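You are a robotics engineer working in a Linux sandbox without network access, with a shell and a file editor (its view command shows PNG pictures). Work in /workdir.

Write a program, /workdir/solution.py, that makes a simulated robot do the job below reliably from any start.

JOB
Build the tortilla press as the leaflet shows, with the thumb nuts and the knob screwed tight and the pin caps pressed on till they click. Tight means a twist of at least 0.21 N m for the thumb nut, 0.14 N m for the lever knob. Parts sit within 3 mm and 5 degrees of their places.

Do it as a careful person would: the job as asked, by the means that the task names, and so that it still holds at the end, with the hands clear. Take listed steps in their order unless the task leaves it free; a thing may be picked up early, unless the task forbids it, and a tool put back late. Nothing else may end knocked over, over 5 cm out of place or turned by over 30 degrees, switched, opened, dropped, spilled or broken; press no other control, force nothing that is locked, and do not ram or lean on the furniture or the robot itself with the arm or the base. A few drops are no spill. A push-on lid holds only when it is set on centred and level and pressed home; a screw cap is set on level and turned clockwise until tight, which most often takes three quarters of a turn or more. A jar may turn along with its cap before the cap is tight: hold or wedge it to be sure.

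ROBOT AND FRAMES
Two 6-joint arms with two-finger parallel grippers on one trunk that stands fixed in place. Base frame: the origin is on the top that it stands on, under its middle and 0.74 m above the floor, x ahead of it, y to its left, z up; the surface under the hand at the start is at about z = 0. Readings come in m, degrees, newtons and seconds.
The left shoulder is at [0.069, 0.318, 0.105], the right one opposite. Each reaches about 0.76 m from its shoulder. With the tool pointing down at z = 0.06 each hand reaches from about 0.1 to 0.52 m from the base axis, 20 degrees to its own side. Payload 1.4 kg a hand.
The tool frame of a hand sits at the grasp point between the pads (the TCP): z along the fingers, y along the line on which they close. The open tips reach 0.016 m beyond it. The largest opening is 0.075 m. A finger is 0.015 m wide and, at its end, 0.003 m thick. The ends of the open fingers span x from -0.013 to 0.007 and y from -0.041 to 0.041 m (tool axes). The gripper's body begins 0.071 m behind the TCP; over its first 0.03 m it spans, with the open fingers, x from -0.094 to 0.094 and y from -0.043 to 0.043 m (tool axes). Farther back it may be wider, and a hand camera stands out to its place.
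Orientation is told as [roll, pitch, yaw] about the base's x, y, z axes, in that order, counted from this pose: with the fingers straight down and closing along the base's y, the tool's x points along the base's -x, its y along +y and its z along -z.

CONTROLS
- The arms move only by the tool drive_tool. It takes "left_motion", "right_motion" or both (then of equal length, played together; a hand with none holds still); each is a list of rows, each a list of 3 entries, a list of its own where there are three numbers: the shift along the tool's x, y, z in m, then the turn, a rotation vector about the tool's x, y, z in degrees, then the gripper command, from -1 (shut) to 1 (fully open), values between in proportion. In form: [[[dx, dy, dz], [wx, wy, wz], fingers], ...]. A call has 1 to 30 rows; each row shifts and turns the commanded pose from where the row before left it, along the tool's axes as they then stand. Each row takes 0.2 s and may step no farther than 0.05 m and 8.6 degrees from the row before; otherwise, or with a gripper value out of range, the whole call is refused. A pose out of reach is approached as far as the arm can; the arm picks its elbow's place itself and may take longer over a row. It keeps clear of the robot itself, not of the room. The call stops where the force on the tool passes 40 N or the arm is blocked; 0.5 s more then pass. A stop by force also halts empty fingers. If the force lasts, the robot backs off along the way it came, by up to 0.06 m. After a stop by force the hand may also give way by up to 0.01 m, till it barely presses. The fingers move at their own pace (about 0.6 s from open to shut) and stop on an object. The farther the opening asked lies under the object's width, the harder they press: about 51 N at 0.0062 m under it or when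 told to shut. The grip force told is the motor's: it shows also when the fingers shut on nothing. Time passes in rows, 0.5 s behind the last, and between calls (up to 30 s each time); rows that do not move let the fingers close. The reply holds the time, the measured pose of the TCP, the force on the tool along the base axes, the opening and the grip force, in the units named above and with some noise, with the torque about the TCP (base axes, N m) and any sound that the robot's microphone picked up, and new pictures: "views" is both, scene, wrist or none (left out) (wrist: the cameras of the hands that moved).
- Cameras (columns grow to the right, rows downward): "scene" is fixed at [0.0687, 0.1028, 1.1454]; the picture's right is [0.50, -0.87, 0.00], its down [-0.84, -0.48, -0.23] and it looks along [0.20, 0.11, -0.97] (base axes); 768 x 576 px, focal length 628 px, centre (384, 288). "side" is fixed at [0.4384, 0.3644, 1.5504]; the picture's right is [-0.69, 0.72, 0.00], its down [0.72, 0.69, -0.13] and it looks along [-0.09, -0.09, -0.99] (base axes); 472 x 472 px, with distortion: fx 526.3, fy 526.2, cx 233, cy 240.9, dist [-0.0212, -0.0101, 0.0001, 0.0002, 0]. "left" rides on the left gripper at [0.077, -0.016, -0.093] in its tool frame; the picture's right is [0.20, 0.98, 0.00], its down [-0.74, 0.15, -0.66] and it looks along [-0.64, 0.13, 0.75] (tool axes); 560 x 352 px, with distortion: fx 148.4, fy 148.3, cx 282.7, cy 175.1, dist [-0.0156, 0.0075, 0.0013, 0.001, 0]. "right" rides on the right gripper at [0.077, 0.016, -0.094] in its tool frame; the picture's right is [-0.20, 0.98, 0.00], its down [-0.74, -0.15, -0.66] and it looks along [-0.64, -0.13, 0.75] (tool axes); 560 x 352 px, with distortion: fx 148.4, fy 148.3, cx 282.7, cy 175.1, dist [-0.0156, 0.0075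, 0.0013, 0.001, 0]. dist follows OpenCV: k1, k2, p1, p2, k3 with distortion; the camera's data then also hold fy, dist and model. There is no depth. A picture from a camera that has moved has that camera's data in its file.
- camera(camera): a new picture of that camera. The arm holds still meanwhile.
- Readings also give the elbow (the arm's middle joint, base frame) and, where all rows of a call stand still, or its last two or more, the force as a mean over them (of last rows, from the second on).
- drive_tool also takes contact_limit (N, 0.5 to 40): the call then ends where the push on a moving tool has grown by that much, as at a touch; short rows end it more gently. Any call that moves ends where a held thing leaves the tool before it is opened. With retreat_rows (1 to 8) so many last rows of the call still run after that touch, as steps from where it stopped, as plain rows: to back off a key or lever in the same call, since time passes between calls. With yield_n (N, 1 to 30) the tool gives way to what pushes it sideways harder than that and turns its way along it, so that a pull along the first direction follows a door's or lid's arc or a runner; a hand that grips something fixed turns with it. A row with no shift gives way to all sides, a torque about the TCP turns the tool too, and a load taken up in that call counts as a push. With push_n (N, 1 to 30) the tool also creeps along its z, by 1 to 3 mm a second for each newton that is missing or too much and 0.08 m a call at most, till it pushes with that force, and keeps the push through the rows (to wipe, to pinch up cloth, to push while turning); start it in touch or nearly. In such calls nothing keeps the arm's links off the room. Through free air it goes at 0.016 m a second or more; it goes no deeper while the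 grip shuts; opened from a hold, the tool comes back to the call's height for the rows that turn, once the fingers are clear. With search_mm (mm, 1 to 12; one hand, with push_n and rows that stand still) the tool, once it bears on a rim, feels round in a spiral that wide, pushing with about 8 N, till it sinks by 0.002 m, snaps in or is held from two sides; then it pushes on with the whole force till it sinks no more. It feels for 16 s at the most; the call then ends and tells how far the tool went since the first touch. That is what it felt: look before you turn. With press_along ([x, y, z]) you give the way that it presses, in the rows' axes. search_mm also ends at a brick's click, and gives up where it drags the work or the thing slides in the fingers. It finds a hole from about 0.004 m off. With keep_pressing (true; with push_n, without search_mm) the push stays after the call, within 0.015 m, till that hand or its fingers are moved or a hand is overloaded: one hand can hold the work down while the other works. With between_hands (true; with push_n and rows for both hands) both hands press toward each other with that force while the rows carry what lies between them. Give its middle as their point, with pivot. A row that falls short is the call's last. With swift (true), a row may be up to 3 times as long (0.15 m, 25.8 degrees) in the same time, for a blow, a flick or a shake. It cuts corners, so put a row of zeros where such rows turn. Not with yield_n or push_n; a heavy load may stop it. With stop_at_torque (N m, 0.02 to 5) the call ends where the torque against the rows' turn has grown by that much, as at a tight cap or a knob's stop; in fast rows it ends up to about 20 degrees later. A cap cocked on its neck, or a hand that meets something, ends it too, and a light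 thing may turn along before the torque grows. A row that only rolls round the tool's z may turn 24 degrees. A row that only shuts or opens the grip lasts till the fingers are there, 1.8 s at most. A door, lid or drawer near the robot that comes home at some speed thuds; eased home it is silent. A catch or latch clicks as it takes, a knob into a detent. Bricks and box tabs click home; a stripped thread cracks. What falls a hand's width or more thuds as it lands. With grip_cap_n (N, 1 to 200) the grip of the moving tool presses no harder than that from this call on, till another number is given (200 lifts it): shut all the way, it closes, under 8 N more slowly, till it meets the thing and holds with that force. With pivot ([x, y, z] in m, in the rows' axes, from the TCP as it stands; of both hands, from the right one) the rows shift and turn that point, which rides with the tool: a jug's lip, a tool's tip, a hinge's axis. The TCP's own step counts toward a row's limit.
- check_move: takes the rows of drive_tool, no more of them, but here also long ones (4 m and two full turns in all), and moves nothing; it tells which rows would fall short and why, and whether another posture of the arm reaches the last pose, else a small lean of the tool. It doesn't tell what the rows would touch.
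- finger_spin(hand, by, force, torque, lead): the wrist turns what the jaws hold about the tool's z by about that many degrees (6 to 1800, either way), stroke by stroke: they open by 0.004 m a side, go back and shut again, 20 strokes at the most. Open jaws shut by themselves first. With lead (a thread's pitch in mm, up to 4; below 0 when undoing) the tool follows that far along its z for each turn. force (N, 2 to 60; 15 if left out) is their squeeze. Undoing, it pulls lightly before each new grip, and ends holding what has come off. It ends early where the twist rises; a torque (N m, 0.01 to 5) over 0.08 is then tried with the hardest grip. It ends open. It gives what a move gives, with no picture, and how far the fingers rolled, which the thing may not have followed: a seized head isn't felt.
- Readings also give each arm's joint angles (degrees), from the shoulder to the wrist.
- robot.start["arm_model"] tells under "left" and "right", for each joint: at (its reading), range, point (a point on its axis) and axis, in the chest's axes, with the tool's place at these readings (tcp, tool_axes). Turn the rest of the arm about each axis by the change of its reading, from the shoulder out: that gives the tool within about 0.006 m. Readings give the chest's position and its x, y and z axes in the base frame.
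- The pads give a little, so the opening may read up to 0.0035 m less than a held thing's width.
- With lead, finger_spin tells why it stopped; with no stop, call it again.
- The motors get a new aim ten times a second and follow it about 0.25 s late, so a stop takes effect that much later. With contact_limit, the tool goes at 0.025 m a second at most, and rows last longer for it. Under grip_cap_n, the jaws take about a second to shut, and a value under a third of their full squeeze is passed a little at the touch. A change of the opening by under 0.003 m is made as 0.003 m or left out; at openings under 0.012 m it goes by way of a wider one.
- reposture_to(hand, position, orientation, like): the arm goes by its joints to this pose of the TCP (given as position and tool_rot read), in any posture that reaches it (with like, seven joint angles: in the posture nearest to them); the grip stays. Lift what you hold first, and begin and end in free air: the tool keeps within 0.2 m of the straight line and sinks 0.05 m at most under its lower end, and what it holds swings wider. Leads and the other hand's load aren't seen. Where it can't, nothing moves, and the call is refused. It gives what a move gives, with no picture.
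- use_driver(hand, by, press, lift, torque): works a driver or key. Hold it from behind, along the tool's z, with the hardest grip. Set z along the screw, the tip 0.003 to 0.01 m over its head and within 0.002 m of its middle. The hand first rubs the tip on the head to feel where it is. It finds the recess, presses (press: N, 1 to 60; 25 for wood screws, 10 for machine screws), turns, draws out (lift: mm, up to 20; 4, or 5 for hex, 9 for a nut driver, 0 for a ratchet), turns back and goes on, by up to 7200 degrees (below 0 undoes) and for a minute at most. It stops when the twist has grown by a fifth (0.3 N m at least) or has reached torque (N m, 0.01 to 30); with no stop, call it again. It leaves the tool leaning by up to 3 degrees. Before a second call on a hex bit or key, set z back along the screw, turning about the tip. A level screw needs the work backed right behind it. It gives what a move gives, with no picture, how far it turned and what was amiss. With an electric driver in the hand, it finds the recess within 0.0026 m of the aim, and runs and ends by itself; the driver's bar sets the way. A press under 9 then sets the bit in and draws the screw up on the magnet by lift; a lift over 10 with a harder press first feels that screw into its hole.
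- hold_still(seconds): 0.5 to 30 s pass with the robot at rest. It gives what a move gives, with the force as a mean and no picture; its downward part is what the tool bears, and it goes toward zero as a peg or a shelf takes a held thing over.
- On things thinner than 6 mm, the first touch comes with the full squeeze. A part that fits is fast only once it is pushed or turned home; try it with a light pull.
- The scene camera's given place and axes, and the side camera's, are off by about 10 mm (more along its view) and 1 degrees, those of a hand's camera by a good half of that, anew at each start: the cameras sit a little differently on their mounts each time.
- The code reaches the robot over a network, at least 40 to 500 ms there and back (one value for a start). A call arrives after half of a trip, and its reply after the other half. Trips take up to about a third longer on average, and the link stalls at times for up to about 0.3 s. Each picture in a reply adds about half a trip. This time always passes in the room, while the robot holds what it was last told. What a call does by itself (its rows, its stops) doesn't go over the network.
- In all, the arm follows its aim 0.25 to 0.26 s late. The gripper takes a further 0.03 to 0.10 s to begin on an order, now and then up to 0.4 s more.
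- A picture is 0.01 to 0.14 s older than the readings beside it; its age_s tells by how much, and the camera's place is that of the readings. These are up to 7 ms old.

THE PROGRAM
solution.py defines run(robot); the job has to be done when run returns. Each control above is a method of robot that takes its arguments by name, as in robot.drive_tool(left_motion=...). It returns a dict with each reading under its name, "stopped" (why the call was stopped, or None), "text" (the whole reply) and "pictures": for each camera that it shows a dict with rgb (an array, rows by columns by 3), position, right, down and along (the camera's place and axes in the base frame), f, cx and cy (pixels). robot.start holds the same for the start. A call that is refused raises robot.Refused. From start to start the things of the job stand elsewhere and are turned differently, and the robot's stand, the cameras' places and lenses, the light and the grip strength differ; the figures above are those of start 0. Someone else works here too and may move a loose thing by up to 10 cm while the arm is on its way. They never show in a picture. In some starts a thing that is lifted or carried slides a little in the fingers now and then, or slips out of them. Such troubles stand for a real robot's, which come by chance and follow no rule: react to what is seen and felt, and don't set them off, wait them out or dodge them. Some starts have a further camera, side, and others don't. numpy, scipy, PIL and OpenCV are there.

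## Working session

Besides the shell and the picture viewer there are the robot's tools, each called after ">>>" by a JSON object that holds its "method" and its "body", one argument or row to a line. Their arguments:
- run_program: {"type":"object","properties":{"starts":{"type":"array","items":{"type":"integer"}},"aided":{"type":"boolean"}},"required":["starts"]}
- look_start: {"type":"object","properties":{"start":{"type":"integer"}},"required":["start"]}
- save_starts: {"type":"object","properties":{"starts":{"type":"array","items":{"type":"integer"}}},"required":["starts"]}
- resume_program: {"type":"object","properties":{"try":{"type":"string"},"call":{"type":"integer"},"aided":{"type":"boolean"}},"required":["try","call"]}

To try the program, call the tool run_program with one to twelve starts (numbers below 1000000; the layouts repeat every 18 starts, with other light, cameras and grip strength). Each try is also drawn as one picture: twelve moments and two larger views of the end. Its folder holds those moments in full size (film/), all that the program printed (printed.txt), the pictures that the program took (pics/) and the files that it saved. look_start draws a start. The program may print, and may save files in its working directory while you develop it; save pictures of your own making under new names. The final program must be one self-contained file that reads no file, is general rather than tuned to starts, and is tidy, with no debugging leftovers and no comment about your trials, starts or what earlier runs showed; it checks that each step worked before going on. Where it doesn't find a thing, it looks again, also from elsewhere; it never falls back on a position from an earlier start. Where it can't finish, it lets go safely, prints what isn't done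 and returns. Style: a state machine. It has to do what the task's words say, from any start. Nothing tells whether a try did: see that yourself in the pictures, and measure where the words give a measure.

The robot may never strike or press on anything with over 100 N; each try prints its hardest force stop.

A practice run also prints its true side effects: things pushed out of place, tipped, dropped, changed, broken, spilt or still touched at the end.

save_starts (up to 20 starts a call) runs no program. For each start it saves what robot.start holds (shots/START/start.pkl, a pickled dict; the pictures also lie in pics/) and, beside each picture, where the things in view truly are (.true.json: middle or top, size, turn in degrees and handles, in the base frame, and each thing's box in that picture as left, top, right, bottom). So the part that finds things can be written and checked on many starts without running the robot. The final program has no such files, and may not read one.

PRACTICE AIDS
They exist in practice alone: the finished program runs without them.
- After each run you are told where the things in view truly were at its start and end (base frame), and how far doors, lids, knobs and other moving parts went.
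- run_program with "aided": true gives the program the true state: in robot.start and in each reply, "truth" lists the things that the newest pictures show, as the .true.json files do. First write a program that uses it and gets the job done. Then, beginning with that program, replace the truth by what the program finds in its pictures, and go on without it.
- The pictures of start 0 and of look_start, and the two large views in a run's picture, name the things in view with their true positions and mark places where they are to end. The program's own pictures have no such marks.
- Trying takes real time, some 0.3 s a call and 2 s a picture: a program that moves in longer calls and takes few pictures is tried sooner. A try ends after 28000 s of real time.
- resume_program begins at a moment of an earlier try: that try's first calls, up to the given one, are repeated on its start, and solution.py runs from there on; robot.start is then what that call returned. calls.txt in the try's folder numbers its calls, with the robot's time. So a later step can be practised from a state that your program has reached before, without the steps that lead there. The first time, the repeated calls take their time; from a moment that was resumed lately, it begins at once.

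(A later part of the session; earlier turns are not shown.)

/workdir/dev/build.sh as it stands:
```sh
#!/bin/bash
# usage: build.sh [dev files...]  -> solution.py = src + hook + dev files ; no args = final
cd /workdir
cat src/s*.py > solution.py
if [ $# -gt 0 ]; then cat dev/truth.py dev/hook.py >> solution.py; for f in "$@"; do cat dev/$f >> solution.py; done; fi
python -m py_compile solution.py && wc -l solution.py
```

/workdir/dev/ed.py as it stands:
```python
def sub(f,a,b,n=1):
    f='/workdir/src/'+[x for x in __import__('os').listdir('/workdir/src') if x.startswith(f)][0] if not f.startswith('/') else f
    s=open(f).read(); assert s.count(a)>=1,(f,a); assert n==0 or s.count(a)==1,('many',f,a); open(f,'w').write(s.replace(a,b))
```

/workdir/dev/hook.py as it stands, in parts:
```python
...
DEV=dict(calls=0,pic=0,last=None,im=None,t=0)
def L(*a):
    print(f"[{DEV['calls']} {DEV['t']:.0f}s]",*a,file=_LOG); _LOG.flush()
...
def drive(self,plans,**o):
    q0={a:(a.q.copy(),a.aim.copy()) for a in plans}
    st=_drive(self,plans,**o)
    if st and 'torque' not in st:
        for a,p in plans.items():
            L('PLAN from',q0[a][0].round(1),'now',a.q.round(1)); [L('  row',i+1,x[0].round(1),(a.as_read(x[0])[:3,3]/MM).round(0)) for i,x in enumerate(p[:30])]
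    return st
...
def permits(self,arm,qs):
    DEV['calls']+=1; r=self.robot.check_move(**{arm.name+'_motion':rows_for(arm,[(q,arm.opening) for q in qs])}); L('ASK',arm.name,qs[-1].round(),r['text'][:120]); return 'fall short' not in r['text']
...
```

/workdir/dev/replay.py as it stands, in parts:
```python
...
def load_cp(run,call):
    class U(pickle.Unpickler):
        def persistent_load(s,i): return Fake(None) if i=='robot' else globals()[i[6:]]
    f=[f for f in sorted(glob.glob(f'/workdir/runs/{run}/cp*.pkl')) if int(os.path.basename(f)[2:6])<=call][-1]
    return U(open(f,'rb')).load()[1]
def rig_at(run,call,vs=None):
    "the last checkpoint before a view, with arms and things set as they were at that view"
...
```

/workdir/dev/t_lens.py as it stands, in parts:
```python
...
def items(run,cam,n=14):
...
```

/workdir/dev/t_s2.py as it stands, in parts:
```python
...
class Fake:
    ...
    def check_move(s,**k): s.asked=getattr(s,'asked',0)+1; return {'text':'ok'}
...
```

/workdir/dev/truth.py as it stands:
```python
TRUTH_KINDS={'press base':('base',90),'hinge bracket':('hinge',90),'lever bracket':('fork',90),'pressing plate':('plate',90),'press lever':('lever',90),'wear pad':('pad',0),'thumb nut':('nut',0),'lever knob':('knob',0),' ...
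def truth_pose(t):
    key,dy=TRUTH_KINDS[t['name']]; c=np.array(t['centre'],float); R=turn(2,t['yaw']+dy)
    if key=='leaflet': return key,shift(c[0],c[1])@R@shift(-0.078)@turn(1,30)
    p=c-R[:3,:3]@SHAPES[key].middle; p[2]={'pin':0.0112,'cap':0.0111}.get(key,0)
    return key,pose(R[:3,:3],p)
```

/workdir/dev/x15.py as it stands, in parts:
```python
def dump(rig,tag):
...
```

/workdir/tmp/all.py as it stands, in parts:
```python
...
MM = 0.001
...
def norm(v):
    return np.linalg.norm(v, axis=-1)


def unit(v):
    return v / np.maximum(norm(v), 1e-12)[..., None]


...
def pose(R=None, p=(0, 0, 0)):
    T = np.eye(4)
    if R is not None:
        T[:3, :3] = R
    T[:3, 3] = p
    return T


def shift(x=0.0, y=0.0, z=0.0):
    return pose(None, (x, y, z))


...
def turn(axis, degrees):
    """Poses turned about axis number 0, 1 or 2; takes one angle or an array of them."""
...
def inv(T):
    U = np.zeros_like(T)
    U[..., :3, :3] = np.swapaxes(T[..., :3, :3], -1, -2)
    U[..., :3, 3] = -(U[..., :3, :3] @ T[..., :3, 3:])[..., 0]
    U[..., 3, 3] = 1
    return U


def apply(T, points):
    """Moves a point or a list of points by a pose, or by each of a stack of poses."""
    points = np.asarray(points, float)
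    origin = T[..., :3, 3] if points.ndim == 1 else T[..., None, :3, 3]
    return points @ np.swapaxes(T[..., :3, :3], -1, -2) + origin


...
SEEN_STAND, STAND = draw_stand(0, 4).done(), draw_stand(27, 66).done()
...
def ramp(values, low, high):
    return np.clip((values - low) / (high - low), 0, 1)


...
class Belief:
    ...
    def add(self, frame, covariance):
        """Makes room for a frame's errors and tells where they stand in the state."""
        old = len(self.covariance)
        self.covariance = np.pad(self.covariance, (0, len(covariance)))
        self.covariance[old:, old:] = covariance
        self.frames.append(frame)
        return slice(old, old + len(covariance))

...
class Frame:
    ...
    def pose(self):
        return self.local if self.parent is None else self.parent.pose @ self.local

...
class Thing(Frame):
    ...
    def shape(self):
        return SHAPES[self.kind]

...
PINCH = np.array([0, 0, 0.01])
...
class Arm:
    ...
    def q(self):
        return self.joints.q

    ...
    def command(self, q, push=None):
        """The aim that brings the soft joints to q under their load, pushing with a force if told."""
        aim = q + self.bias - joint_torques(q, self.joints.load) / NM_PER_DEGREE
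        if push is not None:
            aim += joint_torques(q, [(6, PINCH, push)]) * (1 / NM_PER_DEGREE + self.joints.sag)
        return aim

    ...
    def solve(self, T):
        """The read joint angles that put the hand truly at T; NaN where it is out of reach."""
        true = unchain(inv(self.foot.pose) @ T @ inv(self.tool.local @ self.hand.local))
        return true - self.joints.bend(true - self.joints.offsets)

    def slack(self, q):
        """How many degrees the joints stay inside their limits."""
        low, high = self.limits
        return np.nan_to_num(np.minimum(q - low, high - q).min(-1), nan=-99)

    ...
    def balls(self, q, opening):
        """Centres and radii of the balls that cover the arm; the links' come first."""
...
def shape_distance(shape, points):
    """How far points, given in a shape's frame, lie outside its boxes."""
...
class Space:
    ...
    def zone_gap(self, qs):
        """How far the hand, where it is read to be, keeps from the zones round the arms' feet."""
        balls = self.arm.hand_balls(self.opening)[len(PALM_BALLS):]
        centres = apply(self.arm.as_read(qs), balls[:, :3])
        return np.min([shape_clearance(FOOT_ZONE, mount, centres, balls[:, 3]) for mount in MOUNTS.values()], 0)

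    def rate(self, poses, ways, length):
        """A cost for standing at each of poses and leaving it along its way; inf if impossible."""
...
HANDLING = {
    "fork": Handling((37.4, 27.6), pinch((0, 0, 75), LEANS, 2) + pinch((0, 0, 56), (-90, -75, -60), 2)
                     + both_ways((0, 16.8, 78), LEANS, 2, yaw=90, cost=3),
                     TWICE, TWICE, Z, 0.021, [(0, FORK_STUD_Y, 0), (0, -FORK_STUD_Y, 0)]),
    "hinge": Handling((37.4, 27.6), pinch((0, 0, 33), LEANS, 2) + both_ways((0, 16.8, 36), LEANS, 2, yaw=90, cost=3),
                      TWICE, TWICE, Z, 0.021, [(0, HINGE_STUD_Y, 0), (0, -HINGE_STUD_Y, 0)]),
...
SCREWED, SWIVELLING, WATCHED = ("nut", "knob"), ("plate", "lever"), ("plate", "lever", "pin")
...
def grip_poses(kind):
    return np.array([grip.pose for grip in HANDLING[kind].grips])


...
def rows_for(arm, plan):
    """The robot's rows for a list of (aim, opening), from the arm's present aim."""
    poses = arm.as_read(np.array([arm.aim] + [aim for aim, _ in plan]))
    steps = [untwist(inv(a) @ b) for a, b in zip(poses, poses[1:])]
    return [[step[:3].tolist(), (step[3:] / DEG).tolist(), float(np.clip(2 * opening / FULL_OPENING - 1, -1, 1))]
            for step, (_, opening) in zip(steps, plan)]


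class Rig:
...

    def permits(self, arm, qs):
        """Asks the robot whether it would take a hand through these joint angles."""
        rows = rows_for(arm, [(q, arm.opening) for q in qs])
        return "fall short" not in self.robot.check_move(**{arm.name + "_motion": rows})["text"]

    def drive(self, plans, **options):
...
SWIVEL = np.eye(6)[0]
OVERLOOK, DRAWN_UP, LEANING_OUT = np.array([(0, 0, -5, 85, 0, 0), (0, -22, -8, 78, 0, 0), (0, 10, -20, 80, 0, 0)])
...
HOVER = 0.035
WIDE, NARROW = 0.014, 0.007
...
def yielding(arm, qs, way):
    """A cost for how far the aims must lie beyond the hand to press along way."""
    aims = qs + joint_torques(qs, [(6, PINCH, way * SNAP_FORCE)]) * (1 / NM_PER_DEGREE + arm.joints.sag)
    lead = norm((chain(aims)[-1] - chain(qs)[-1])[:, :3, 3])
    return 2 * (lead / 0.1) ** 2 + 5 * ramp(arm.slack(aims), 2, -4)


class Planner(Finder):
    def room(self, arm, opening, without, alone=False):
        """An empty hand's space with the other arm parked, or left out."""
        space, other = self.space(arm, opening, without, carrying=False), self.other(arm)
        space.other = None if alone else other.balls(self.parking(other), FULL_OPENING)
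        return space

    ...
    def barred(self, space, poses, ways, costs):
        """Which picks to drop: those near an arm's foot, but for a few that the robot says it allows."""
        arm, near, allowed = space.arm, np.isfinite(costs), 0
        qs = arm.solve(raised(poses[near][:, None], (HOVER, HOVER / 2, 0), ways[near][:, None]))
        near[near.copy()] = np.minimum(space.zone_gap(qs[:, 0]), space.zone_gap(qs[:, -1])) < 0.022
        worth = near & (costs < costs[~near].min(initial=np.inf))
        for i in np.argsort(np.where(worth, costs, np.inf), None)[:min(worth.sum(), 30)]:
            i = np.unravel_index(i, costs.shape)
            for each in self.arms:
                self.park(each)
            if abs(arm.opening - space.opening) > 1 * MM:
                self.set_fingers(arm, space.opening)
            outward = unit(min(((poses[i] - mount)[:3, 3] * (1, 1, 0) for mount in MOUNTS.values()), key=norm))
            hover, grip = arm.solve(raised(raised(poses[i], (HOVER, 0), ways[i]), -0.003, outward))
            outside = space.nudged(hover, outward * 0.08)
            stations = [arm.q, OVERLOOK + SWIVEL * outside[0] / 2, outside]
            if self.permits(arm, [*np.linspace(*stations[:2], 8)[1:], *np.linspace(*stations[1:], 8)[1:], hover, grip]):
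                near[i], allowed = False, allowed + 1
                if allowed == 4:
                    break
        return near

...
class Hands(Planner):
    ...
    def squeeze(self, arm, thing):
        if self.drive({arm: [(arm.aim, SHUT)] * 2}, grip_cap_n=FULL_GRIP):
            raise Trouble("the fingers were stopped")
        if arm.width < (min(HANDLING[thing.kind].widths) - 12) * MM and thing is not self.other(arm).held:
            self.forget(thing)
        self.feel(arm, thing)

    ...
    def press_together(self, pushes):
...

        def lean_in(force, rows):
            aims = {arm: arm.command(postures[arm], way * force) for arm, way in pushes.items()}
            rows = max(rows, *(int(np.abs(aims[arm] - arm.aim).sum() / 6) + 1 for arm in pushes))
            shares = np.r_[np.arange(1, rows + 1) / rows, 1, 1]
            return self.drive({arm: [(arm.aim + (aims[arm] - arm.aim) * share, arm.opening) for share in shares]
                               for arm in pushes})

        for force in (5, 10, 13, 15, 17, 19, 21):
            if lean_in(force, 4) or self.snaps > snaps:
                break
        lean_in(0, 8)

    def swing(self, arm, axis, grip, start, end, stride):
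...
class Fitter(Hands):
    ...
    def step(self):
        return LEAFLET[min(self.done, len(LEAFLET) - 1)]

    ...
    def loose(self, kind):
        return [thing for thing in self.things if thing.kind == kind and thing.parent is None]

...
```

```bash
cd /workdir/dev; export OMP_NUM_THREADS=1; python - <<'E'
from ed import *
sub('s10','''    """A cost for how far the aims must lie beyond the hand to press along way."""''','''    """A cost for how far beyond the hand, and how near the other shoulder, the aims lie that press along way."""''')
sub('s10','''    return 2 * (lead / 0.1) ** 2 + 5 * ramp(arm.slack(aims), 2, -4)''','''    centres, radii = arm.balls(aims, 0.03)
    gap = (norm(centres - arm.mount[:3, 3] * (1, -1, 1)) - radii).min(1)
    return 2 * (lead / 0.1) ** 2 + 5 * ramp(arm.slack(aims), 2, -4) + 3 * ramp(gap, 0.11, 0.04)''')
sub('s08','''    def permits(self, arm, qs):
        """Asks the robot whether it would take a hand through these joint angles."""
        rows = rows_for(arm, [(q, arm.opening) for q in qs])
        return "fall short" not in self.robot.check_move(**{arm.name + "_motion": rows})["text"]
''','''    def permits(self, aims):
        """Asks the robot whether it would follow lists of aims, one for each arm given."""
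        motions = {arm.name + "_motion": rows_for(arm, [(q, arm.opening) for q in qs]) for arm, qs in aims.items()}
        return "fall short" not in self.robot.check_move(**motions)["text"]
''')
sub('s10','''            stations = [arm.q, OVERLOOK + SWIVEL * outside[0] / 2, outside]
            if self.permits(arm, [*np.linspace(*stations[:2], 8)[1:], *np.linspace(*stations[1:], 8)[1:], hover, grip]):''','''            above = OVERLOOK + SWIVEL * outside[0] / 2
            approach = [*np.linspace(arm.q, above, 8)[1:], *np.linspace(above, outside, 8)[1:]]
            if self.permits({arm: approach + [hover, grip]}):''')
sub('s11','''        def lean_in(force, rows):
            aims = {arm: arm.command(postures[arm], way * force) for arm, way in pushes.items()}
            rows = max(rows, *(int(np.abs(aims[arm] - arm.aim).sum() / 6) + 1 for arm in pushes))
            shares = np.r_[np.arange(1, rows + 1) / rows, 1, 1]
            return self.drive({arm: [(arm.aim + (aims[arm] - arm.aim) * share, arm.opening) for share in shares]
                               for arm in pushes})

        for force in (5, 10, 13, 15, 17, 19, 21):
            if lean_in(force, 4) or self.snaps > snaps:
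                break
        lean_in(0, 8)
''','''        def leaning(force, rows):
            steps = {arm: arm.command(postures[arm], way * force) - arm.aim for arm, way in pushes.items()}
            rows = max(rows, *(int(np.abs(step).sum() / 6) + 1 for step in steps.values()))
            shares = np.r_[np.arange(1, rows + 1) / rows, 1, 1]
            return {arm: arm.aim + np.outer(shares, step) for arm, step in steps.items()}

        def follow(aims):
            return self.drive({arm: [(aim, arm.opening) for aim in aims[arm]] for arm in aims})

        for force in (5, 10, 13, 15, 17, 19, 21):
            if not self.permits(leaning(force, 4)) or follow(leaning(force, 4)) or self.snaps > snaps:
                break
        follow(leaning(0, 8))
''')
sub('s11','''        if arm.width < (min(HANDLING[thing.kind].widths) - 12) * MM and thing''','''        if arm.width < min(HANDLING[thing.kind].widths) * MM / 2 and thing''')
E
grep -n "permits" *.py ../src/*; grep -n "def permits" -B1 -A6 hook.py | cut -c1-260; cat ../src/s09* | sed -n 150,537p
```

```text
hook.py:100:_permits=Rig.permits
hook.py:101:def permits(self,arm,qs):
hook.py:103:Rig.permits=permits
t_91c.py:3:job.permits=lambda *a:True; job.park=lambda a:None
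../src/s08_rig.py:57:    def permits(self, aims):
../src/s10_plan.py:69:            if self.permits({arm: approach + [hover, grip]}):
../src/s11_skills.py:159:            if not self.permits(leaning(force, 4)) or follow(leaning(force, 4)) or self.snaps > snaps:
100-_permits=Rig.permits
101:def permits(self,arm,qs):
102-    DEV['calls']+=1; r=self.robot.check_move(**{arm.name+'_motion':rows_for(arm,[(q,arm.opening) for q in qs])}); L('ASK',arm.name,qs[-1].round(),r['text'][:120]); return 'fall short' not in r['text']
103-Rig.permits=permits

def bare(picture, floor):
    """How much each pixel looks like a floor with nothing on it."""
    return picture.paints["table" if floor is None else "board"]


def stands(spots, floor=None):
    """Poses on a floor from rows of x, y and yaw."""
    poses = turn(2, spots[:, 2])
    poses[:, :3, 3] = ring(spots[:, :2], level(floor))
    return poses


def onto_floor(camera, points, floor=None):
    """Where the lines of sight through points meet a floor, all in the camera's frame."""
    fall = np.maximum(-points @ camera[2, :3], 0.1 * norm(points))
    return points * ((camera[2, 3] - level(floor)) / fall)[..., None]


def resemblance(picture, guise, floor, cells, free):
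    """From a part's probes: the share of it in free view, and how much that looks like the part."""
    free = free * (cells[0] > 0)
    paint, ground = picture.paints[guise.paint][cells] * free, bare(picture, floor)[cells] * free
    shown = free[..., 2 * RING:].mean(-1)
    painted = (paint + free - ground)[..., 2 * RING:].mean(-1) / np.maximum(shown, 0.01) - 1
    other = free - paint if guise.kind == "leaflet" else np.maximum(ground, 0.4 * (free - paint))
    clear = np.maximum(other[..., :RING], other[..., RING:2 * RING])
    known = np.maximum(np.minimum(free[..., :RING], free[..., RING:2 * RING]), clear)
    return shown, np.maximum(painted, 0) * (clear + 0.5 * (1 - known)).mean(-1)


class Search:
    """Looks through one picture for parts of the right colour and outline with bare floor round them."""

    def __init__(self, picture, camera, hidden, floor=None):
        self.picture, self.into, self.eye, self.floor = picture, inv(camera), camera[:3, 3], floor
        columns, rows = (np.arange(2, size, 4) for size in picture.size)
        self.rays = picture.rays(grid(rows, columns)[:, ::-1])
        covered = hidden(onto_floor(camera, self.rays, floor)).reshape(len(rows), -1).astype(np.uint8)
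        self.free = 1 - cv2.resize(cv2.dilate(covered, np.ones((2, 2))), tuple(picture.size))

    def match(self, guise, poses, in_view):
        """Scores for poses on the floor; they fade where less than the share in_view is shown."""
        scores = []
        for some in np.array_split(poses, 1 + len(poses) // 1000):
            cells = self.picture.cells(apply(self.into @ some, guise.probes))
            shown, likeness = resemblance(self.picture, guise, self.floor, cells, self.free[cells])
            scores.append(likeness * ramp(shown, in_view - 0.3, in_view))
        return np.concatenate(scores)

    def candidates(self, guise, count, low, high, in_view, slant=0.4):
        """The likeliest poses for a part on the floor between two corners."""
        shape, picture, floor = SHAPES[guise.kind], self.picture, self.floor
        breadth = np.median(shape.high - shape.low)
        step, centre = np.clip(breadth / 5, 0.004, 0.02), guise.probes[2 * RING:].mean(0)
        places = grid(np.arange(low[0], high[0], step), np.arange(low[1], high[1], step), [level(floor)])
        if floor:
            places = places[shape_distance(floor.shape, apply(inv(floor.pose), places - 0.005 * Z)) < -0.003]
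        places = places + centre * Z
        far, cells = norm(places - self.eye), picture.cells(apply(self.into, places))
        painted = cv2.dilate(picture.paints[guise.paint], np.ones((5, 5)))[cells] > 0.5
        places = places[painted & (bare(picture, floor)[cells] < 0.6) & (self.free[cells] > 0) & (cells[0] > 0)
                        & (self.eye[2] - level(floor) > slant * far) & (picture.focal[0] * breadth > 8 * far)]
        spots = np.c_[np.repeat(places[:, :2], len(guise.yaws), 0), np.tile(guise.yaws, len(places))]
        spots[:, :2] -= apply(turn(2, spots[:, 2]), centre)[:, :2]
        scores = self.match(guise, stands(spots, floor), in_view)
        found = []
        while len(found) < count and len(spots) and scores.max() > 0.6 * MATCH:
            spot = spots[scores.argmax()]
            scores[norm(spots[:, :2] - spot[:2]) < max(0.6 * shape.radius, 0.016)] = 0
            for share in (0.5, 0.25):
                near = spot + grid(*[range(-2, 3)] * 3) * share * (step, step, guise.yaws.step % 360)
                values = self.match(guise, stands(near, floor), in_view)
                spot = near[values > values.max() - 0.01].mean(0)
            found.append(stands(spot[None], floor)[0])
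        return found


class Finder(Rig):
    """Keeps track of which things are found and which are missing; the kinds in upset may have tumbled."""

    def __init__(self, robot):
        super().__init__(robot)
        self.missing = [Thing(self.belief, kind) for kind in GUISES for _ in range(COUNTS.get(kind, 1))]
        self.upset = set()
        self.fixed_cameras = {name: Frame(self.belief, None, Picture(data).stated_pose, spread((10, 10, 15), 1))
                              for name, data in robot.start["pictures"].items() if name not in SIDES}

    def forget(self, thing):
        thing.hand_to(None)
        self.things.remove(thing)
        self.missing.append(thing)

    def doubt(self, viewer, thing):
        """How far, across the line of sight, a thing may lie from where a camera expects it."""
        T, _, covariance = self.belief.relation(viewer, thing)
        sight = unit(inv(T)[:3, 3] - thing.shape.middle)
        A = (np.eye(3) - np.outer(sight, sight)) @ adjoint(pose(None, -thing.shape.middle))[:3]
        return np.sqrt(np.trace(A @ covariance @ A.T))

    def recheck(self, picture, viewer, thing, leeway=None):
        """Measures a thing that lies loose; forgets it if it plainly is not there."""
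        hidden, guise, floor = self.screen(viewer, [thing, thing.floor]), thing.guise, thing.floor

        def probe(T):
            points = guise.probes_at(T)
            return picture.cells(points), ~hidden(onto_floor(viewer.pose, points, floor))

        T = inv(viewer.pose) @ thing.pose
        doubt = self.doubt(viewer, thing) / thing.shape.radius
        (rows, columns), free = probe(T)
        shown = (free & (rows > 0))[2 * RING:]
        if doubt > 0.6 + 0.006 / thing.shape.radius or (shown.mean() < 0.15 and thing.kind != "base"):
            return None
        fit = self.observe(picture, viewer, thing, leeway,
                           lambda U: doubt < 0.2 or resemblance(picture, guise, floor, *probe(U))[1] > 0.3)
        sight = viewer.pose[:3, 3] - thing.centre
        pixels = picture.focal[0] * np.median(thing.shape.high - thing.shape.low) / norm(sight)
        if doubt < 0.3 and pixels > (16 if fit else 8) and not (fit and 1.3 + 2 * fit.score > guise.bar):
            empty = (bare(picture, floor)[rows, columns][2 * RING:] * shown).mean()
            plain = shown.mean() > 0.85 and norm(sight) < 0.25 and unit(sight)[2] > 0.7
            if empty > (0.55 if fit or thing.kind != "base" else 0.12) or plain and not (fit and thing.kind == "base"):
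                self.forget(thing)
                return None
        if fit:
            thing.seen_close |= norm(sight) < 0.3 and shown.mean() > 0.6
            self.tell_ends(picture, viewer, thing)
        return fit

    def tell_ends(self, picture, viewer, thing):
        """Weighs the marks that tell one end of a thing from the other; turns it round if they say so."""
        if thing.kind in TWO_ENDED and thing.proof < 5 * PROVEN:
            T, hidden = inv(viewer.pose) @ thing.pose, self.screen(viewer, [thing])
            thing.proof += (mouth_proof if thing.kind == "cap" else marks_proof)(picture, thing.kind, T, hidden)
            if thing.proof < -1:
                thing.rebase(TWICE[1])
                thing.proof = -thing.proof

    def tell_lie(self, picture, viewer, thing):
        """In a close and slanting view, weighs the ways in which a thing could lie; tells whether it did."""
        hidden, centre, found = self.screen(viewer, [thing]), thing.centre, {}
        sight = viewer.pose[:3, 3] - centre
        if norm(sight) > 0.26 + thing.shape.radius or unit(sight)[2] > 0.79:
            return False
        search, gains = self.search(picture, viewer, thing.floor, thing), np.zeros_like(thing.lie_proofs)
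        for lie, guise in enumerate(GUISES[thing.kind]):
            spin = np.r_[0, 0, 0, guise.lying[2, :3]] * 0.45 * (guise.yaws.step % 360) * DEG
            for sector in [replace(guise, yaws=guise.yaws[i:i + 3]) for i in range(0, len(guise.yaws), 3)]:
                for stand in search.candidates(sector, 1, centre - 0.02, centre + 0.02, 0.9, slant=0.2):
                    T = search.into @ stand @ guise.lying
                    fit = fit_shape(picture, thing.shape, T, spread(2, 2) + np.outer(spin, spin), hidden)
                    if edge_proof(fit) > gains[lie]:
                        gains[lie], found[lie] = edge_proof(fit), Place(lie, thing.floor, stand)
        proofs = thing.lie_proofs + np.maximum(gains - gains.max(), -1.5 * PROVEN)
        lie = proofs.argmax()
        if gains[lie] < 1.5 * PROVEN:
            return False
        self.forget(thing)
        self.adopt(picture, viewer, thing, found[lie])
        thing.lie_proofs = proofs
        return True

    def crowded(self, thing, viewer):
        """Whether a thing would lie in another, or could be one of its kind that is known already."""
        return any(lies_in(thing, other) or other.kind == thing.kind
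                   and norm(other.centre - thing.centre) < 0.015 + 2.5 * self.doubt(viewer, other)
                   for other in self.things)

    def try_place(self, picture, viewer, thing, place):
        """Sets a missing thing where the search puts it, and gives its fit there."""
        thing.lie, thing.floor, stand = place
        guise, wobble = thing.guise, thing.guise.wobble
        thing.put(None, stand @ guise.lying, spread(0.01, 0.01))
        thing.blur(thing.looseness((60, 60, 0.14 + wobble / 5), (wobble, wobble, 0.45 * guise.yaws.step)))
        if self.crowded(thing, viewer):
            return None
        T, _, prior = self.belief.relation(viewer, thing)
        sight = unit(inv(T)[:3, 3] - thing.shape.middle)
        located = np.pad(np.eye(3) - np.outer(sight, sight), (0, 3)) / (0.002 + 0.045 * thing.shape.radius) ** 2
        fit = fit_shape(picture, thing.shape, T, np.linalg.inv(np.linalg.inv(prior) + located), self.screen(viewer))
        return fit if fit and fit.score > GOOD_FIT and fit.size > 15 else None

    def adopt(self, picture, viewer, thing, place):
        """Counts a missing thing as found where the search puts it, if it fits there.

        What was only glimpsed in that place was a piece of this thing.
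        """
        fit = self.try_place(picture, viewer, thing, place)
        if fit:
            self.belief.absorb(viewer, thing, fit)
            for other in list(self.things):
                if other.parent is None and not other.seen_close and lies_in(other, thing, 0.002):
                    self.forget(other)
            self.missing.remove(thing)
            self.things.append(thing)
            thing.proof, thing.seen_close = 0.0, False
            thing.doubt_lie(thing.kind in self.upset)
            self.tell_ends(picture, viewer, thing)

    def offers(self, picture, viewer, search, kind, leniency):
        """Places where a missing kind of part seems to lie, as (merit, kind, place)."""
        wanted, in_view = [thing for thing in self.missing if thing.kind == kind], 0.9 - leniency
        corners = (-0.02, -self.walls[2]), (self.walls[0] + 0.02, self.walls[1])
        for lie, guise in enumerate(GUISES[kind][:None if kind in self.upset else 1] if wanted else []):
            poses = search.candidates(guise, len(wanted) + 2, *corners, in_view)
            if kind == "pin" and lie == 0 and search.floor is None:
                poses += [t.pose @ groove for t in self.things if t.kind == "rest" for groove in GROOVES]
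            for stand in poses:
                score, place = search.match(guise, stand[None], in_view)[0], Place(lie, search.floor, stand)
                fit = score > MATCH and self.try_place(picture, viewer, wanted[0], place)
                if fit and score + 2 * fit.score > guise.bar - leniency:
                    yield score + 2 * fit.score - guise.bar, kind, place

    def search(self, picture, viewer, floor=None, *but):
        return Search(picture, viewer.pose, self.screen(viewer, [floor, *but]), floor)

    def adopt_offers(self, picture, viewer, search, kinds, leniency):
        """Gives the places that are offered to the missing things of some kinds; tells whether there were any."""
        offers = [offer for kind in kinds for offer in self.offers(picture, viewer, search, kind, leniency)]
        for _, kind, place in sorted(offers, key=lambda offer: -offer[0]):
            thing = next((thing for thing in self.missing if thing.kind == kind), None)
            if thing:
                self.adopt(picture, viewer, thing, place)
        return len(offers) > 0

    def scan(self, picture, viewer, leniency=0.0):
        """Checks the known things in a picture, and looks through it for the missing ones."""
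        for thing in sorted(self.things, key=largest_first):
            if thing.parent is None and not (thing.lie_unsure and self.tell_lie(picture, viewer, thing)):
                self.recheck(picture, viewer, thing, self.leeway(thing) if thing.kind == "cap" else None)
        search = self.search(picture, viewer)
        self.note_table(picture, viewer, search)
        for kinds in RIVALS:
            if self.adopt_offers(picture, viewer, search, kinds, leniency):
                search = self.search(picture, viewer)
        for board in [thing for thing in self.things if thing.kind in BOARDS]:
            fallen = sorted({thing.kind for thing in self.missing if thing.guise.paint != "wood"} & self.upset)
            if fallen:
                self.adopt_offers(picture, viewer, self.search(picture, viewer, board), fallen, leniency)

    def note_table(self, picture, viewer, search):
        """Walls may stand at the table's edges: widens the free room to the table that is surely there."""
        table = cv2.erode(((picture.paints["table"] > 0.7) & (search.free > 0)).astype(np.uint8), np.ones((5, 5)))
        rays = search.rays[table[2::4, 2::4].ravel() > 0]
        rays = rays[-rays @ viewer.pose[2, :3] > 0.35 * norm(rays)]
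        if len(rays) > 50:
            J = viewer.jacobian()
            errors = 2 * np.linalg.cholesky(J @ self.belief.covariance @ J.T).T
            reaches = [np.sort(apply(camera, onto_floor(camera, rays)) @ WALL_WAYS.T, 0)[-8]
                       for camera in viewer.pose @ twist(np.vstack([errors, -errors]))]
            self.walls = np.maximum(self.walls, np.min(reaches, 0))

    def look(self, arm, *wanted, others=0):
        """Measures the wanted things, and some others in view; tells whether it saw the first."""
        picture = self.wrist_picture(arm)
        into = inv(arm.camera.pose)
        points = {t: apply(into, t.centre) for t in self.things if t not in wanted and t.parent is None}
        shown = [t for t, point in points.items() if picture.shows(point, picture.project(point))]
        shown.sort(key=lambda t: norm(points[t]) - 1.5 * t.shape.radius)
        fits = {}
        for thing in sorted({*wanted, *shown[:others]}, key=largest_first):
            if thing is arm.held and thing.kind == "pin":
                continue  # It swings in the fingers along this camera's line of sight.
            measure = self.recheck if thing.parent is None else self.observe
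            fits[thing] = measure(picture, arm.camera, thing, self.leeway(thing) if thing in wanted else None)
        return fits.get(wanted[0]) is not None

    def scan_with(self, camera, leniency=0.0):
        """Scans a new picture from a hand, or from a fixed camera given by name."""
        if camera in self.arms:
            self.scan(self.wrist_picture(camera), camera.camera, leniency)
        else:
            self.scan(self.picture(camera), self.fixed_cameras[camera], leniency)

    def parking(self, arm):
        """A posture drawn up and swung as far out of the way as the walls allow."""
        qs = np.vstack([LEANING_OUT, *[DRAWN_UP] * 7]) + np.outer((80, 80, 60, 40, 20, 10, 0, -15), SWIVEL) * arm.side
        gaps = Space(arm, FULL_OPENING, [], self.walls).clearance(qs)
        return qs[np.minimum(gaps, 0.02).argmax()]

    def park(self, arm):
        q = self.parking(arm)
        if np.abs(arm.q - q).max() > 8:
            self.travel(arm, q)

    def view(self, arm, thing, avoid=()):
        """Brings a hand's camera near a thing, away from the places to avoid; tells whether it could."""
        leans, steepness = ((-15, -25, -35, -45), 0.5) if thing.lie_unsure else ((20, 0, -20, -40), 0.8)
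        yaw, lean, back, aside = grid(np.arange(0, 360, 20), leans, (0, 0.03, 0.07), (0.03, 0, -0.04)).T
        offsets = raised(raised(shift(), aside, X), back + 0.07 + thing.shape.radius / 2, -Z)
        poses = shift(*thing.centre) @ turn(2, yaw) @ turn(1, lean) @ DOWN @ offsets
        qs, eyes = arm.solve(poses), (poses @ arm.camera.local)[:, :3, 3]
        sights = unit(eyes - thing.centre)
        costs = norm(qs - arm.q) / 150 + back / 0.05 + np.abs(aside) / 0.06
        costs += (3 + 5 * thing.lie_unsure) * np.abs(sights[:, 2] - steepness)
        if thing.kind == "cap":
            costs -= 5 * np.abs(sights @ thing.pose[:3, 1])
        if thing.kind == "lever":
            corners = 1.25 * np.array([thing.shape.low, thing.shape.high])
            ends = apply(inv(poses @ arm.camera.local) @ thing.pose, corners)
            costs += 6 * ~arm.lens.shows(ends, arm.lens.project(ends)).all(1)
        for eye in avoid:
            costs += 3 * ramp(norm(eyes - eye), 0.15, 0)
        good, space = np.flatnonzero(arm.slack(qs) > 4), self.space(arm, FULL_OPENING)
        good = good[np.minimum(space.clearance(qs[good]), space.zone_gap(qs[good])) > 0.025]
        if len(good):
            self.travel(arm, qs[good[costs[good].argmin()]], FULL_OPENING)
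        return len(good) > 0

    def watch(self, arm, thing, base, key=0, postures=()):
        """Brings a hand's camera to where it best tells how a part, near one of its keys, stands to the base.

        It keeps clear of the other arm, also in further postures. Tells whether it found a place.
        """
        how, other, count = HANDLING[thing.kind], self.other(arm), 8000
        point, random = apply(thing.pose, how.keys[key]), np.random.default_rng(int(self.reply["t"]))
        yaw, lean, tilt, far = random.uniform((0, -70, -30, 0.07), (360, 30, 30, 0.24), (count, 4)).T
        poses = turn(2, yaw) @ turn(1, lean) @ turn(0, tilt) @ DOWN
        sights = unit(np.c_[random.uniform((-0.9, -0.7), (0.9, 0.1), (count, 2)), np.ones(count)]) * far[:, None]
        poses[:, :3, 3] = point - (poses[:, :3, :3] @ apply(arm.camera.local, sights)[..., None])[..., 0]
        qs = arm.solve(poses)
        qs = qs[arm.slack(qs) > 4][:400]
        space, balls = self.space(arm, FULL_OPENING), [other.balls(q, FULL_OPENING / 2) for q in (other.q, *postures)]
        space.other = tuple(map(np.concatenate, zip(*balls)))
        qs = qs[np.minimum(space.clearance(qs), space.zone_gap(qs)) > 0.025][:60]
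        priors = {thing: spread(3, 3), base: spread(3, 1)}
        assemblies = {each: self.assembly(each) for each in priors}

        def vagueness(q):
            total = 0.0
            with arm.supposing(q):
                for each, (members, shape) in assemblies.items():
                    T = inv(arm.camera.pose) @ each.pose
                    chosen = arm.lens.outline(shape, T, self.screen(arm.camera, members), gap=4)[0]
                    motion = arm.lens.sensitivity(shape, T, chosen)
                    after = np.linalg.inv(np.linalg.inv(priors[each]) + motion.T @ motion / (1 + len(chosen) / 100))
                    for mark in how.keys:
                        A = adjoint(inv(thing.pose @ shift(*mark)) @ each.pose)[:3] * how.weights[:, None]
                        total += np.trace(A @ after @ A.T)
            return total

        for q in sorted(qs, key=vagueness)[:3]:
            with suppress(Trouble):
                self.travel(arm, q, FULL_OPENING)
                return True
        return False

    def tour(self, wanted):
        """Looks over the table from ever more places, and ever less strictly, while wanted() holds."""
        for leniency in (0.0, 0.15, 0.3):
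            for swivel, roll in TOUR:
                for name in self.fixed_cameras:
                    if wanted():
                        self.scan_with(name, leniency)
                for arm in self.arms:
                    q = OVERLOOK + arm.side * np.array([swivel, 0, 0, 0, 0, roll])
                    if wanted() and self.space(arm, FULL_OPENING).clearance(q[None])[0] > ROOMY:
                        self.travel(arm, q, FULL_OPENING)
                        self.scan_with(arm, leniency)

    def seek(self, kind, wanted):
        """Looks for the missing things of a kind where they were last, then all over the table."""
        for thing in [thing for thing in self.missing if thing.kind == kind and thing.seen_close]:
            for arm in self.nearest_arms(thing):
                if wanted():
                    self.park(self.other(arm))
                    if self.view(arm, thing):
                        self.scan_with(arm)
        if wanted():
            for arm in self.arms:
                self.park(arm)
        self.tour(wanted)

    def inspect(self, thing, arms):
        """Looks at a thing from close by until it is measured and its lie and its ends are told."""
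        eyes = []
        for arm in [arm for arm in arms for _ in range(2)]:
            if thing not in self.things or thing.seen_close and not (thing.lie_unsure or thing.ends_unsure):
                return
            self.park(self.other(arm))
            if self.view(arm, thing, eyes):
                eyes.append(arm.camera.pose[:3, 3])
                self.scan_with(arm)

    def nearest_arms(self, thing):
        return sorted(self.arms, key=lambda arm: norm(arm.mount[:3, 3] - thing.centre))
```

```bash
cd /workdir/dev; export OMP_NUM_THREADS=1; python - <<'E'
s=open('hook.py').read()
a=s.index('def permits(self,arm,qs):'); b=s.index('Rig.permits=permits')
s=s[:a]+'''def permits(self,aims):
    DEV['calls']+=1; r=self.robot.check_move(**{arm.name+'_motion':rows_for(arm,[(q,arm.opening) for q in qs]) for arm,qs in aims.items()}); L('ASK',[(a.name,q[-1].round()) for a,q in aims.items()],r['text'][:200]); return 'fall short' not in r['text']
'''+s[b:]
open('hook.py','w').write(s)
E
bash build.sh; cat > t_mc.py <<'E'
from replay import *
import glob,sys
rng=np.random.default_rng(int(sys.argv[1])); runs=sorted(glob.glob('/workdir/runs/056_start*')+glob.glob('/workdir/runs/055_start1*'))[int(sys.argv[1])::2]
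def ok(job,thing,spare,grips=None):
    how=HANDLING[thing.kind]; grips=grip_poses(thing.kind) if grips is None else grips
    for arm in job.arms:
        space=job.room(arm,how.width+spare,[thing]); poses=thing.pose@how.turns@grips[:,None]
        backs=unit(np.maximum(-poses[...,:3,2],(-1,-1,0.65)))
        poses,ways=np.concatenate([poses,poses],1),np.concatenate([np.broadcast_to(Z,backs.shape),backs],1)
        c=space.rate(poses,ways,HOVER); f=np.isfinite(c)
        if f.any() and (space.zone_gap(arm.solve(poses[f]))>0.0).any(): return True
    return False
def reach(job,thing):
    keep=job.things; job.things=[thing]; r=ok(job,thing,WIDE); job.things=keep; return r
def yawed(kind,yaws):
    g=grip_poses(kind); P=apply(g,PINCH)
    return np.array([shift(*p)@turn(2,y)@shift(*-p)@T for T,p in zip(g,P) for y in yaws])
stats={}; bad=[]
t0=time.time()
for d in runs:
    cps=sorted(glob.glob(d+'/cp*.pkl')); seen=set()
    for f in cps:
        job=load_cp(os.path.basename(d),int(os.path.basename(f)[2:6]))
        if job.done in seen or job.done>13 or job.step.name in job.fitted or job.done in(3,4): continue
        seen.add(job.done); kind=job.step.kind; loose=job.loose(kind)
        if kind=='pin' or not loose: continue
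        th=loose[-1]; T0=th.pose.copy(); n=0
        for _ in range(60):
            r=0.1*np.sqrt(rng.uniform(0.1,1)); a=rng.uniform(0,6.28); T=shift(*T0[:3,3]+(r*np.cos(a),r*np.sin(a),0))@turn(2,rng.uniform(-30,30))@pose(T0[:3,:3],(0,0,0))
            pts=apply(T,th.shape.skeleton)
            gap=min(shape_distance(s,apply(inv(U),pts)).min() for s,U in [(t.shape,t.pose) for t in job.things if t is not th]+[(STAND,np.eye(4))])
            if gap<0.006 or gap>0.04: continue
            th.local=T
            if not reach(job,th): continue
            lvl=0 if ok(job,th,WIDE) else 1 if ok(job,th,NARROW) else 2 if kind not in SCREWED and ok(job,th,NARROW,yawed(kind,(-20,20))) else 3
            stats.setdefault(kind,[0,0,0,0])[lvl]+=1; n+=1
            if lvl==3: bad.append((os.path.basename(d),job.done,kind,T,gap))
            if n>=3: break
    if time.time()-t0>200: break
print(stats); pickle.dump(bad,open(f'../tmp/bad{sys.argv[1]}.pkl','wb'))
for b in bad: print(b[:3],(b[3][:3,3]/MM).round(),round(b[4]/MM))
E
python t_mc.py 0 > ../tmp/mc0.txt & python t_mc.py 1 > ../tmp/mc1.txt; wait; cat ../tmp/mc0.txt ../tmp/mc1.txt | cut -c1-250
```

```text
3089 solution.py
Traceback (most recent call last):
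  File "/workdir/dev/t_mc.py", line 34, in <module>
    if not reach(job,th): continue
           ~~~~~^^^^^^^^
  File "/workdir/dev/t_mc.py", line 14, in reach
    keep=job.things; job.things=[thing]; r=ok(job,thing,WIDE); job.things=keep; return r
                                           ~~^^^^^^^^^^^^^^^^
  File "/workdir/dev/t_mc.py", line 10, in ok
    c=space.rate(poses,ways,HOVER); f=np.isfinite(c)
  File "/workdir/tmp/all.py", line 1138, in rate
    slack = self.arm.slack(qs).min(1)
            ~~~~~~~~~~~~~~^^^^
  File "/workdir/tmp/all.py", line 1030, in slack
    low, high = self.limits
                ^^^^^^^^^^^
  File "/workdir/tmp/all.py", line 976, in limits
    return self.stops - (np.minimum(offsets, 0), np.maximum(offsets, 0))
           ^^^^^^^^^^
AttributeError: 'Arm' object has no attribute 'stops'
Traceback (most recent call last):
  File "/workdir/dev/t_mc.py", line 34, in <module>
    if not reach(job,th): continue
           ~~~~~^^^^^^^^
  File "/workdir/dev/t_mc.py", line 14, in reach
    keep=job.things; job.things=[thing]; r=ok(job,thing,WIDE); job.things=keep; return r
                                           ~~^^^^^^^^^^^^^^^^
  File "/workdir/dev/t_mc.py", line 10, in ok
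    c=space.rate(poses,ways,HOVER); f=np.isfinite(c)
  File "/workdir/tmp/all.py", line 1138, in rate
    slack = self.arm.slack(qs).min(1)
            ~~~~~~~~~~~~~~^^^^
  File "/workdir/tmp/all.py", line 1030, in slack
    low, high = self.limits
                ^^^^^^^^^^^
  File "/workdir/tmp/all.py", line 976, in limits
    return self.stops - (np.minimum(offsets, 0), np.maximum(offsets, 0))
           ^^^^^^^^^^
AttributeError: 'Arm' object has no attribute 'stops'
```

```bash
cd /workdir/dev; export OMP_NUM_THREADS=1; python - <<'E'
s=open('replay.py').read()
s=s.replace("    return U(open(f,'rb')).load()[1]\n","    j=U(open(f,'rb')).load()[1]\n    for a in j.arms:\n        if 'stops' not in vars(a): a.stops=np.array([a.low,a.high])\n    return j\n")
open('replay.py','w').write(s)
E
python t_mc.py 0 > ../tmp/mc0.txt & python t_mc.py 1 > ../tmp/mc1.txt; wait; cat ../tmp/mc0.txt ../tmp/mc1.txt | cut -c1-250 | head -60
```

```text
{'fork': [34, 0, 0, 0], 'hinge': [33, 0, 0, 0], 'nut': [63, 0, 0, 0], 'plate': [30, 0, 1, 0], 'cap': [61, 1, 1, 3], 'pad': [28, 0, 0, 0], 'lever': [24, 0, 2, 1], 'knob': [20, 0, 0, 1]}
('056_start128', 13, 'knob') [607. -72.  -0.] 15
('056_start134', 8, 'cap') [595. 164.  11.] 11
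('056_start134', 10, 'lever') [619. -81.  -0.] 8
('056_start134', 12, 'cap') [605. 136.  11.] 19
('056_start134', 12, 'cap') [603. 125.  11.] 16
{'fork': [36, 0, 0, 0], 'hinge': [36, 0, 0, 0], 'nut': [60, 0, 0, 2], 'plate': [36, 0, 0, 0], 'cap': [72, 0, 0, 0], 'pad': [36, 0, 0, 0], 'knob': [22, 0, 0, 0], 'lever': [25, 0, 0, 0]}
('055_start117', 2, 'nut') [121. 243.  -0.] 16
('056_start127', 2, 'nut') [ 204. -282.   -0.] 7
```

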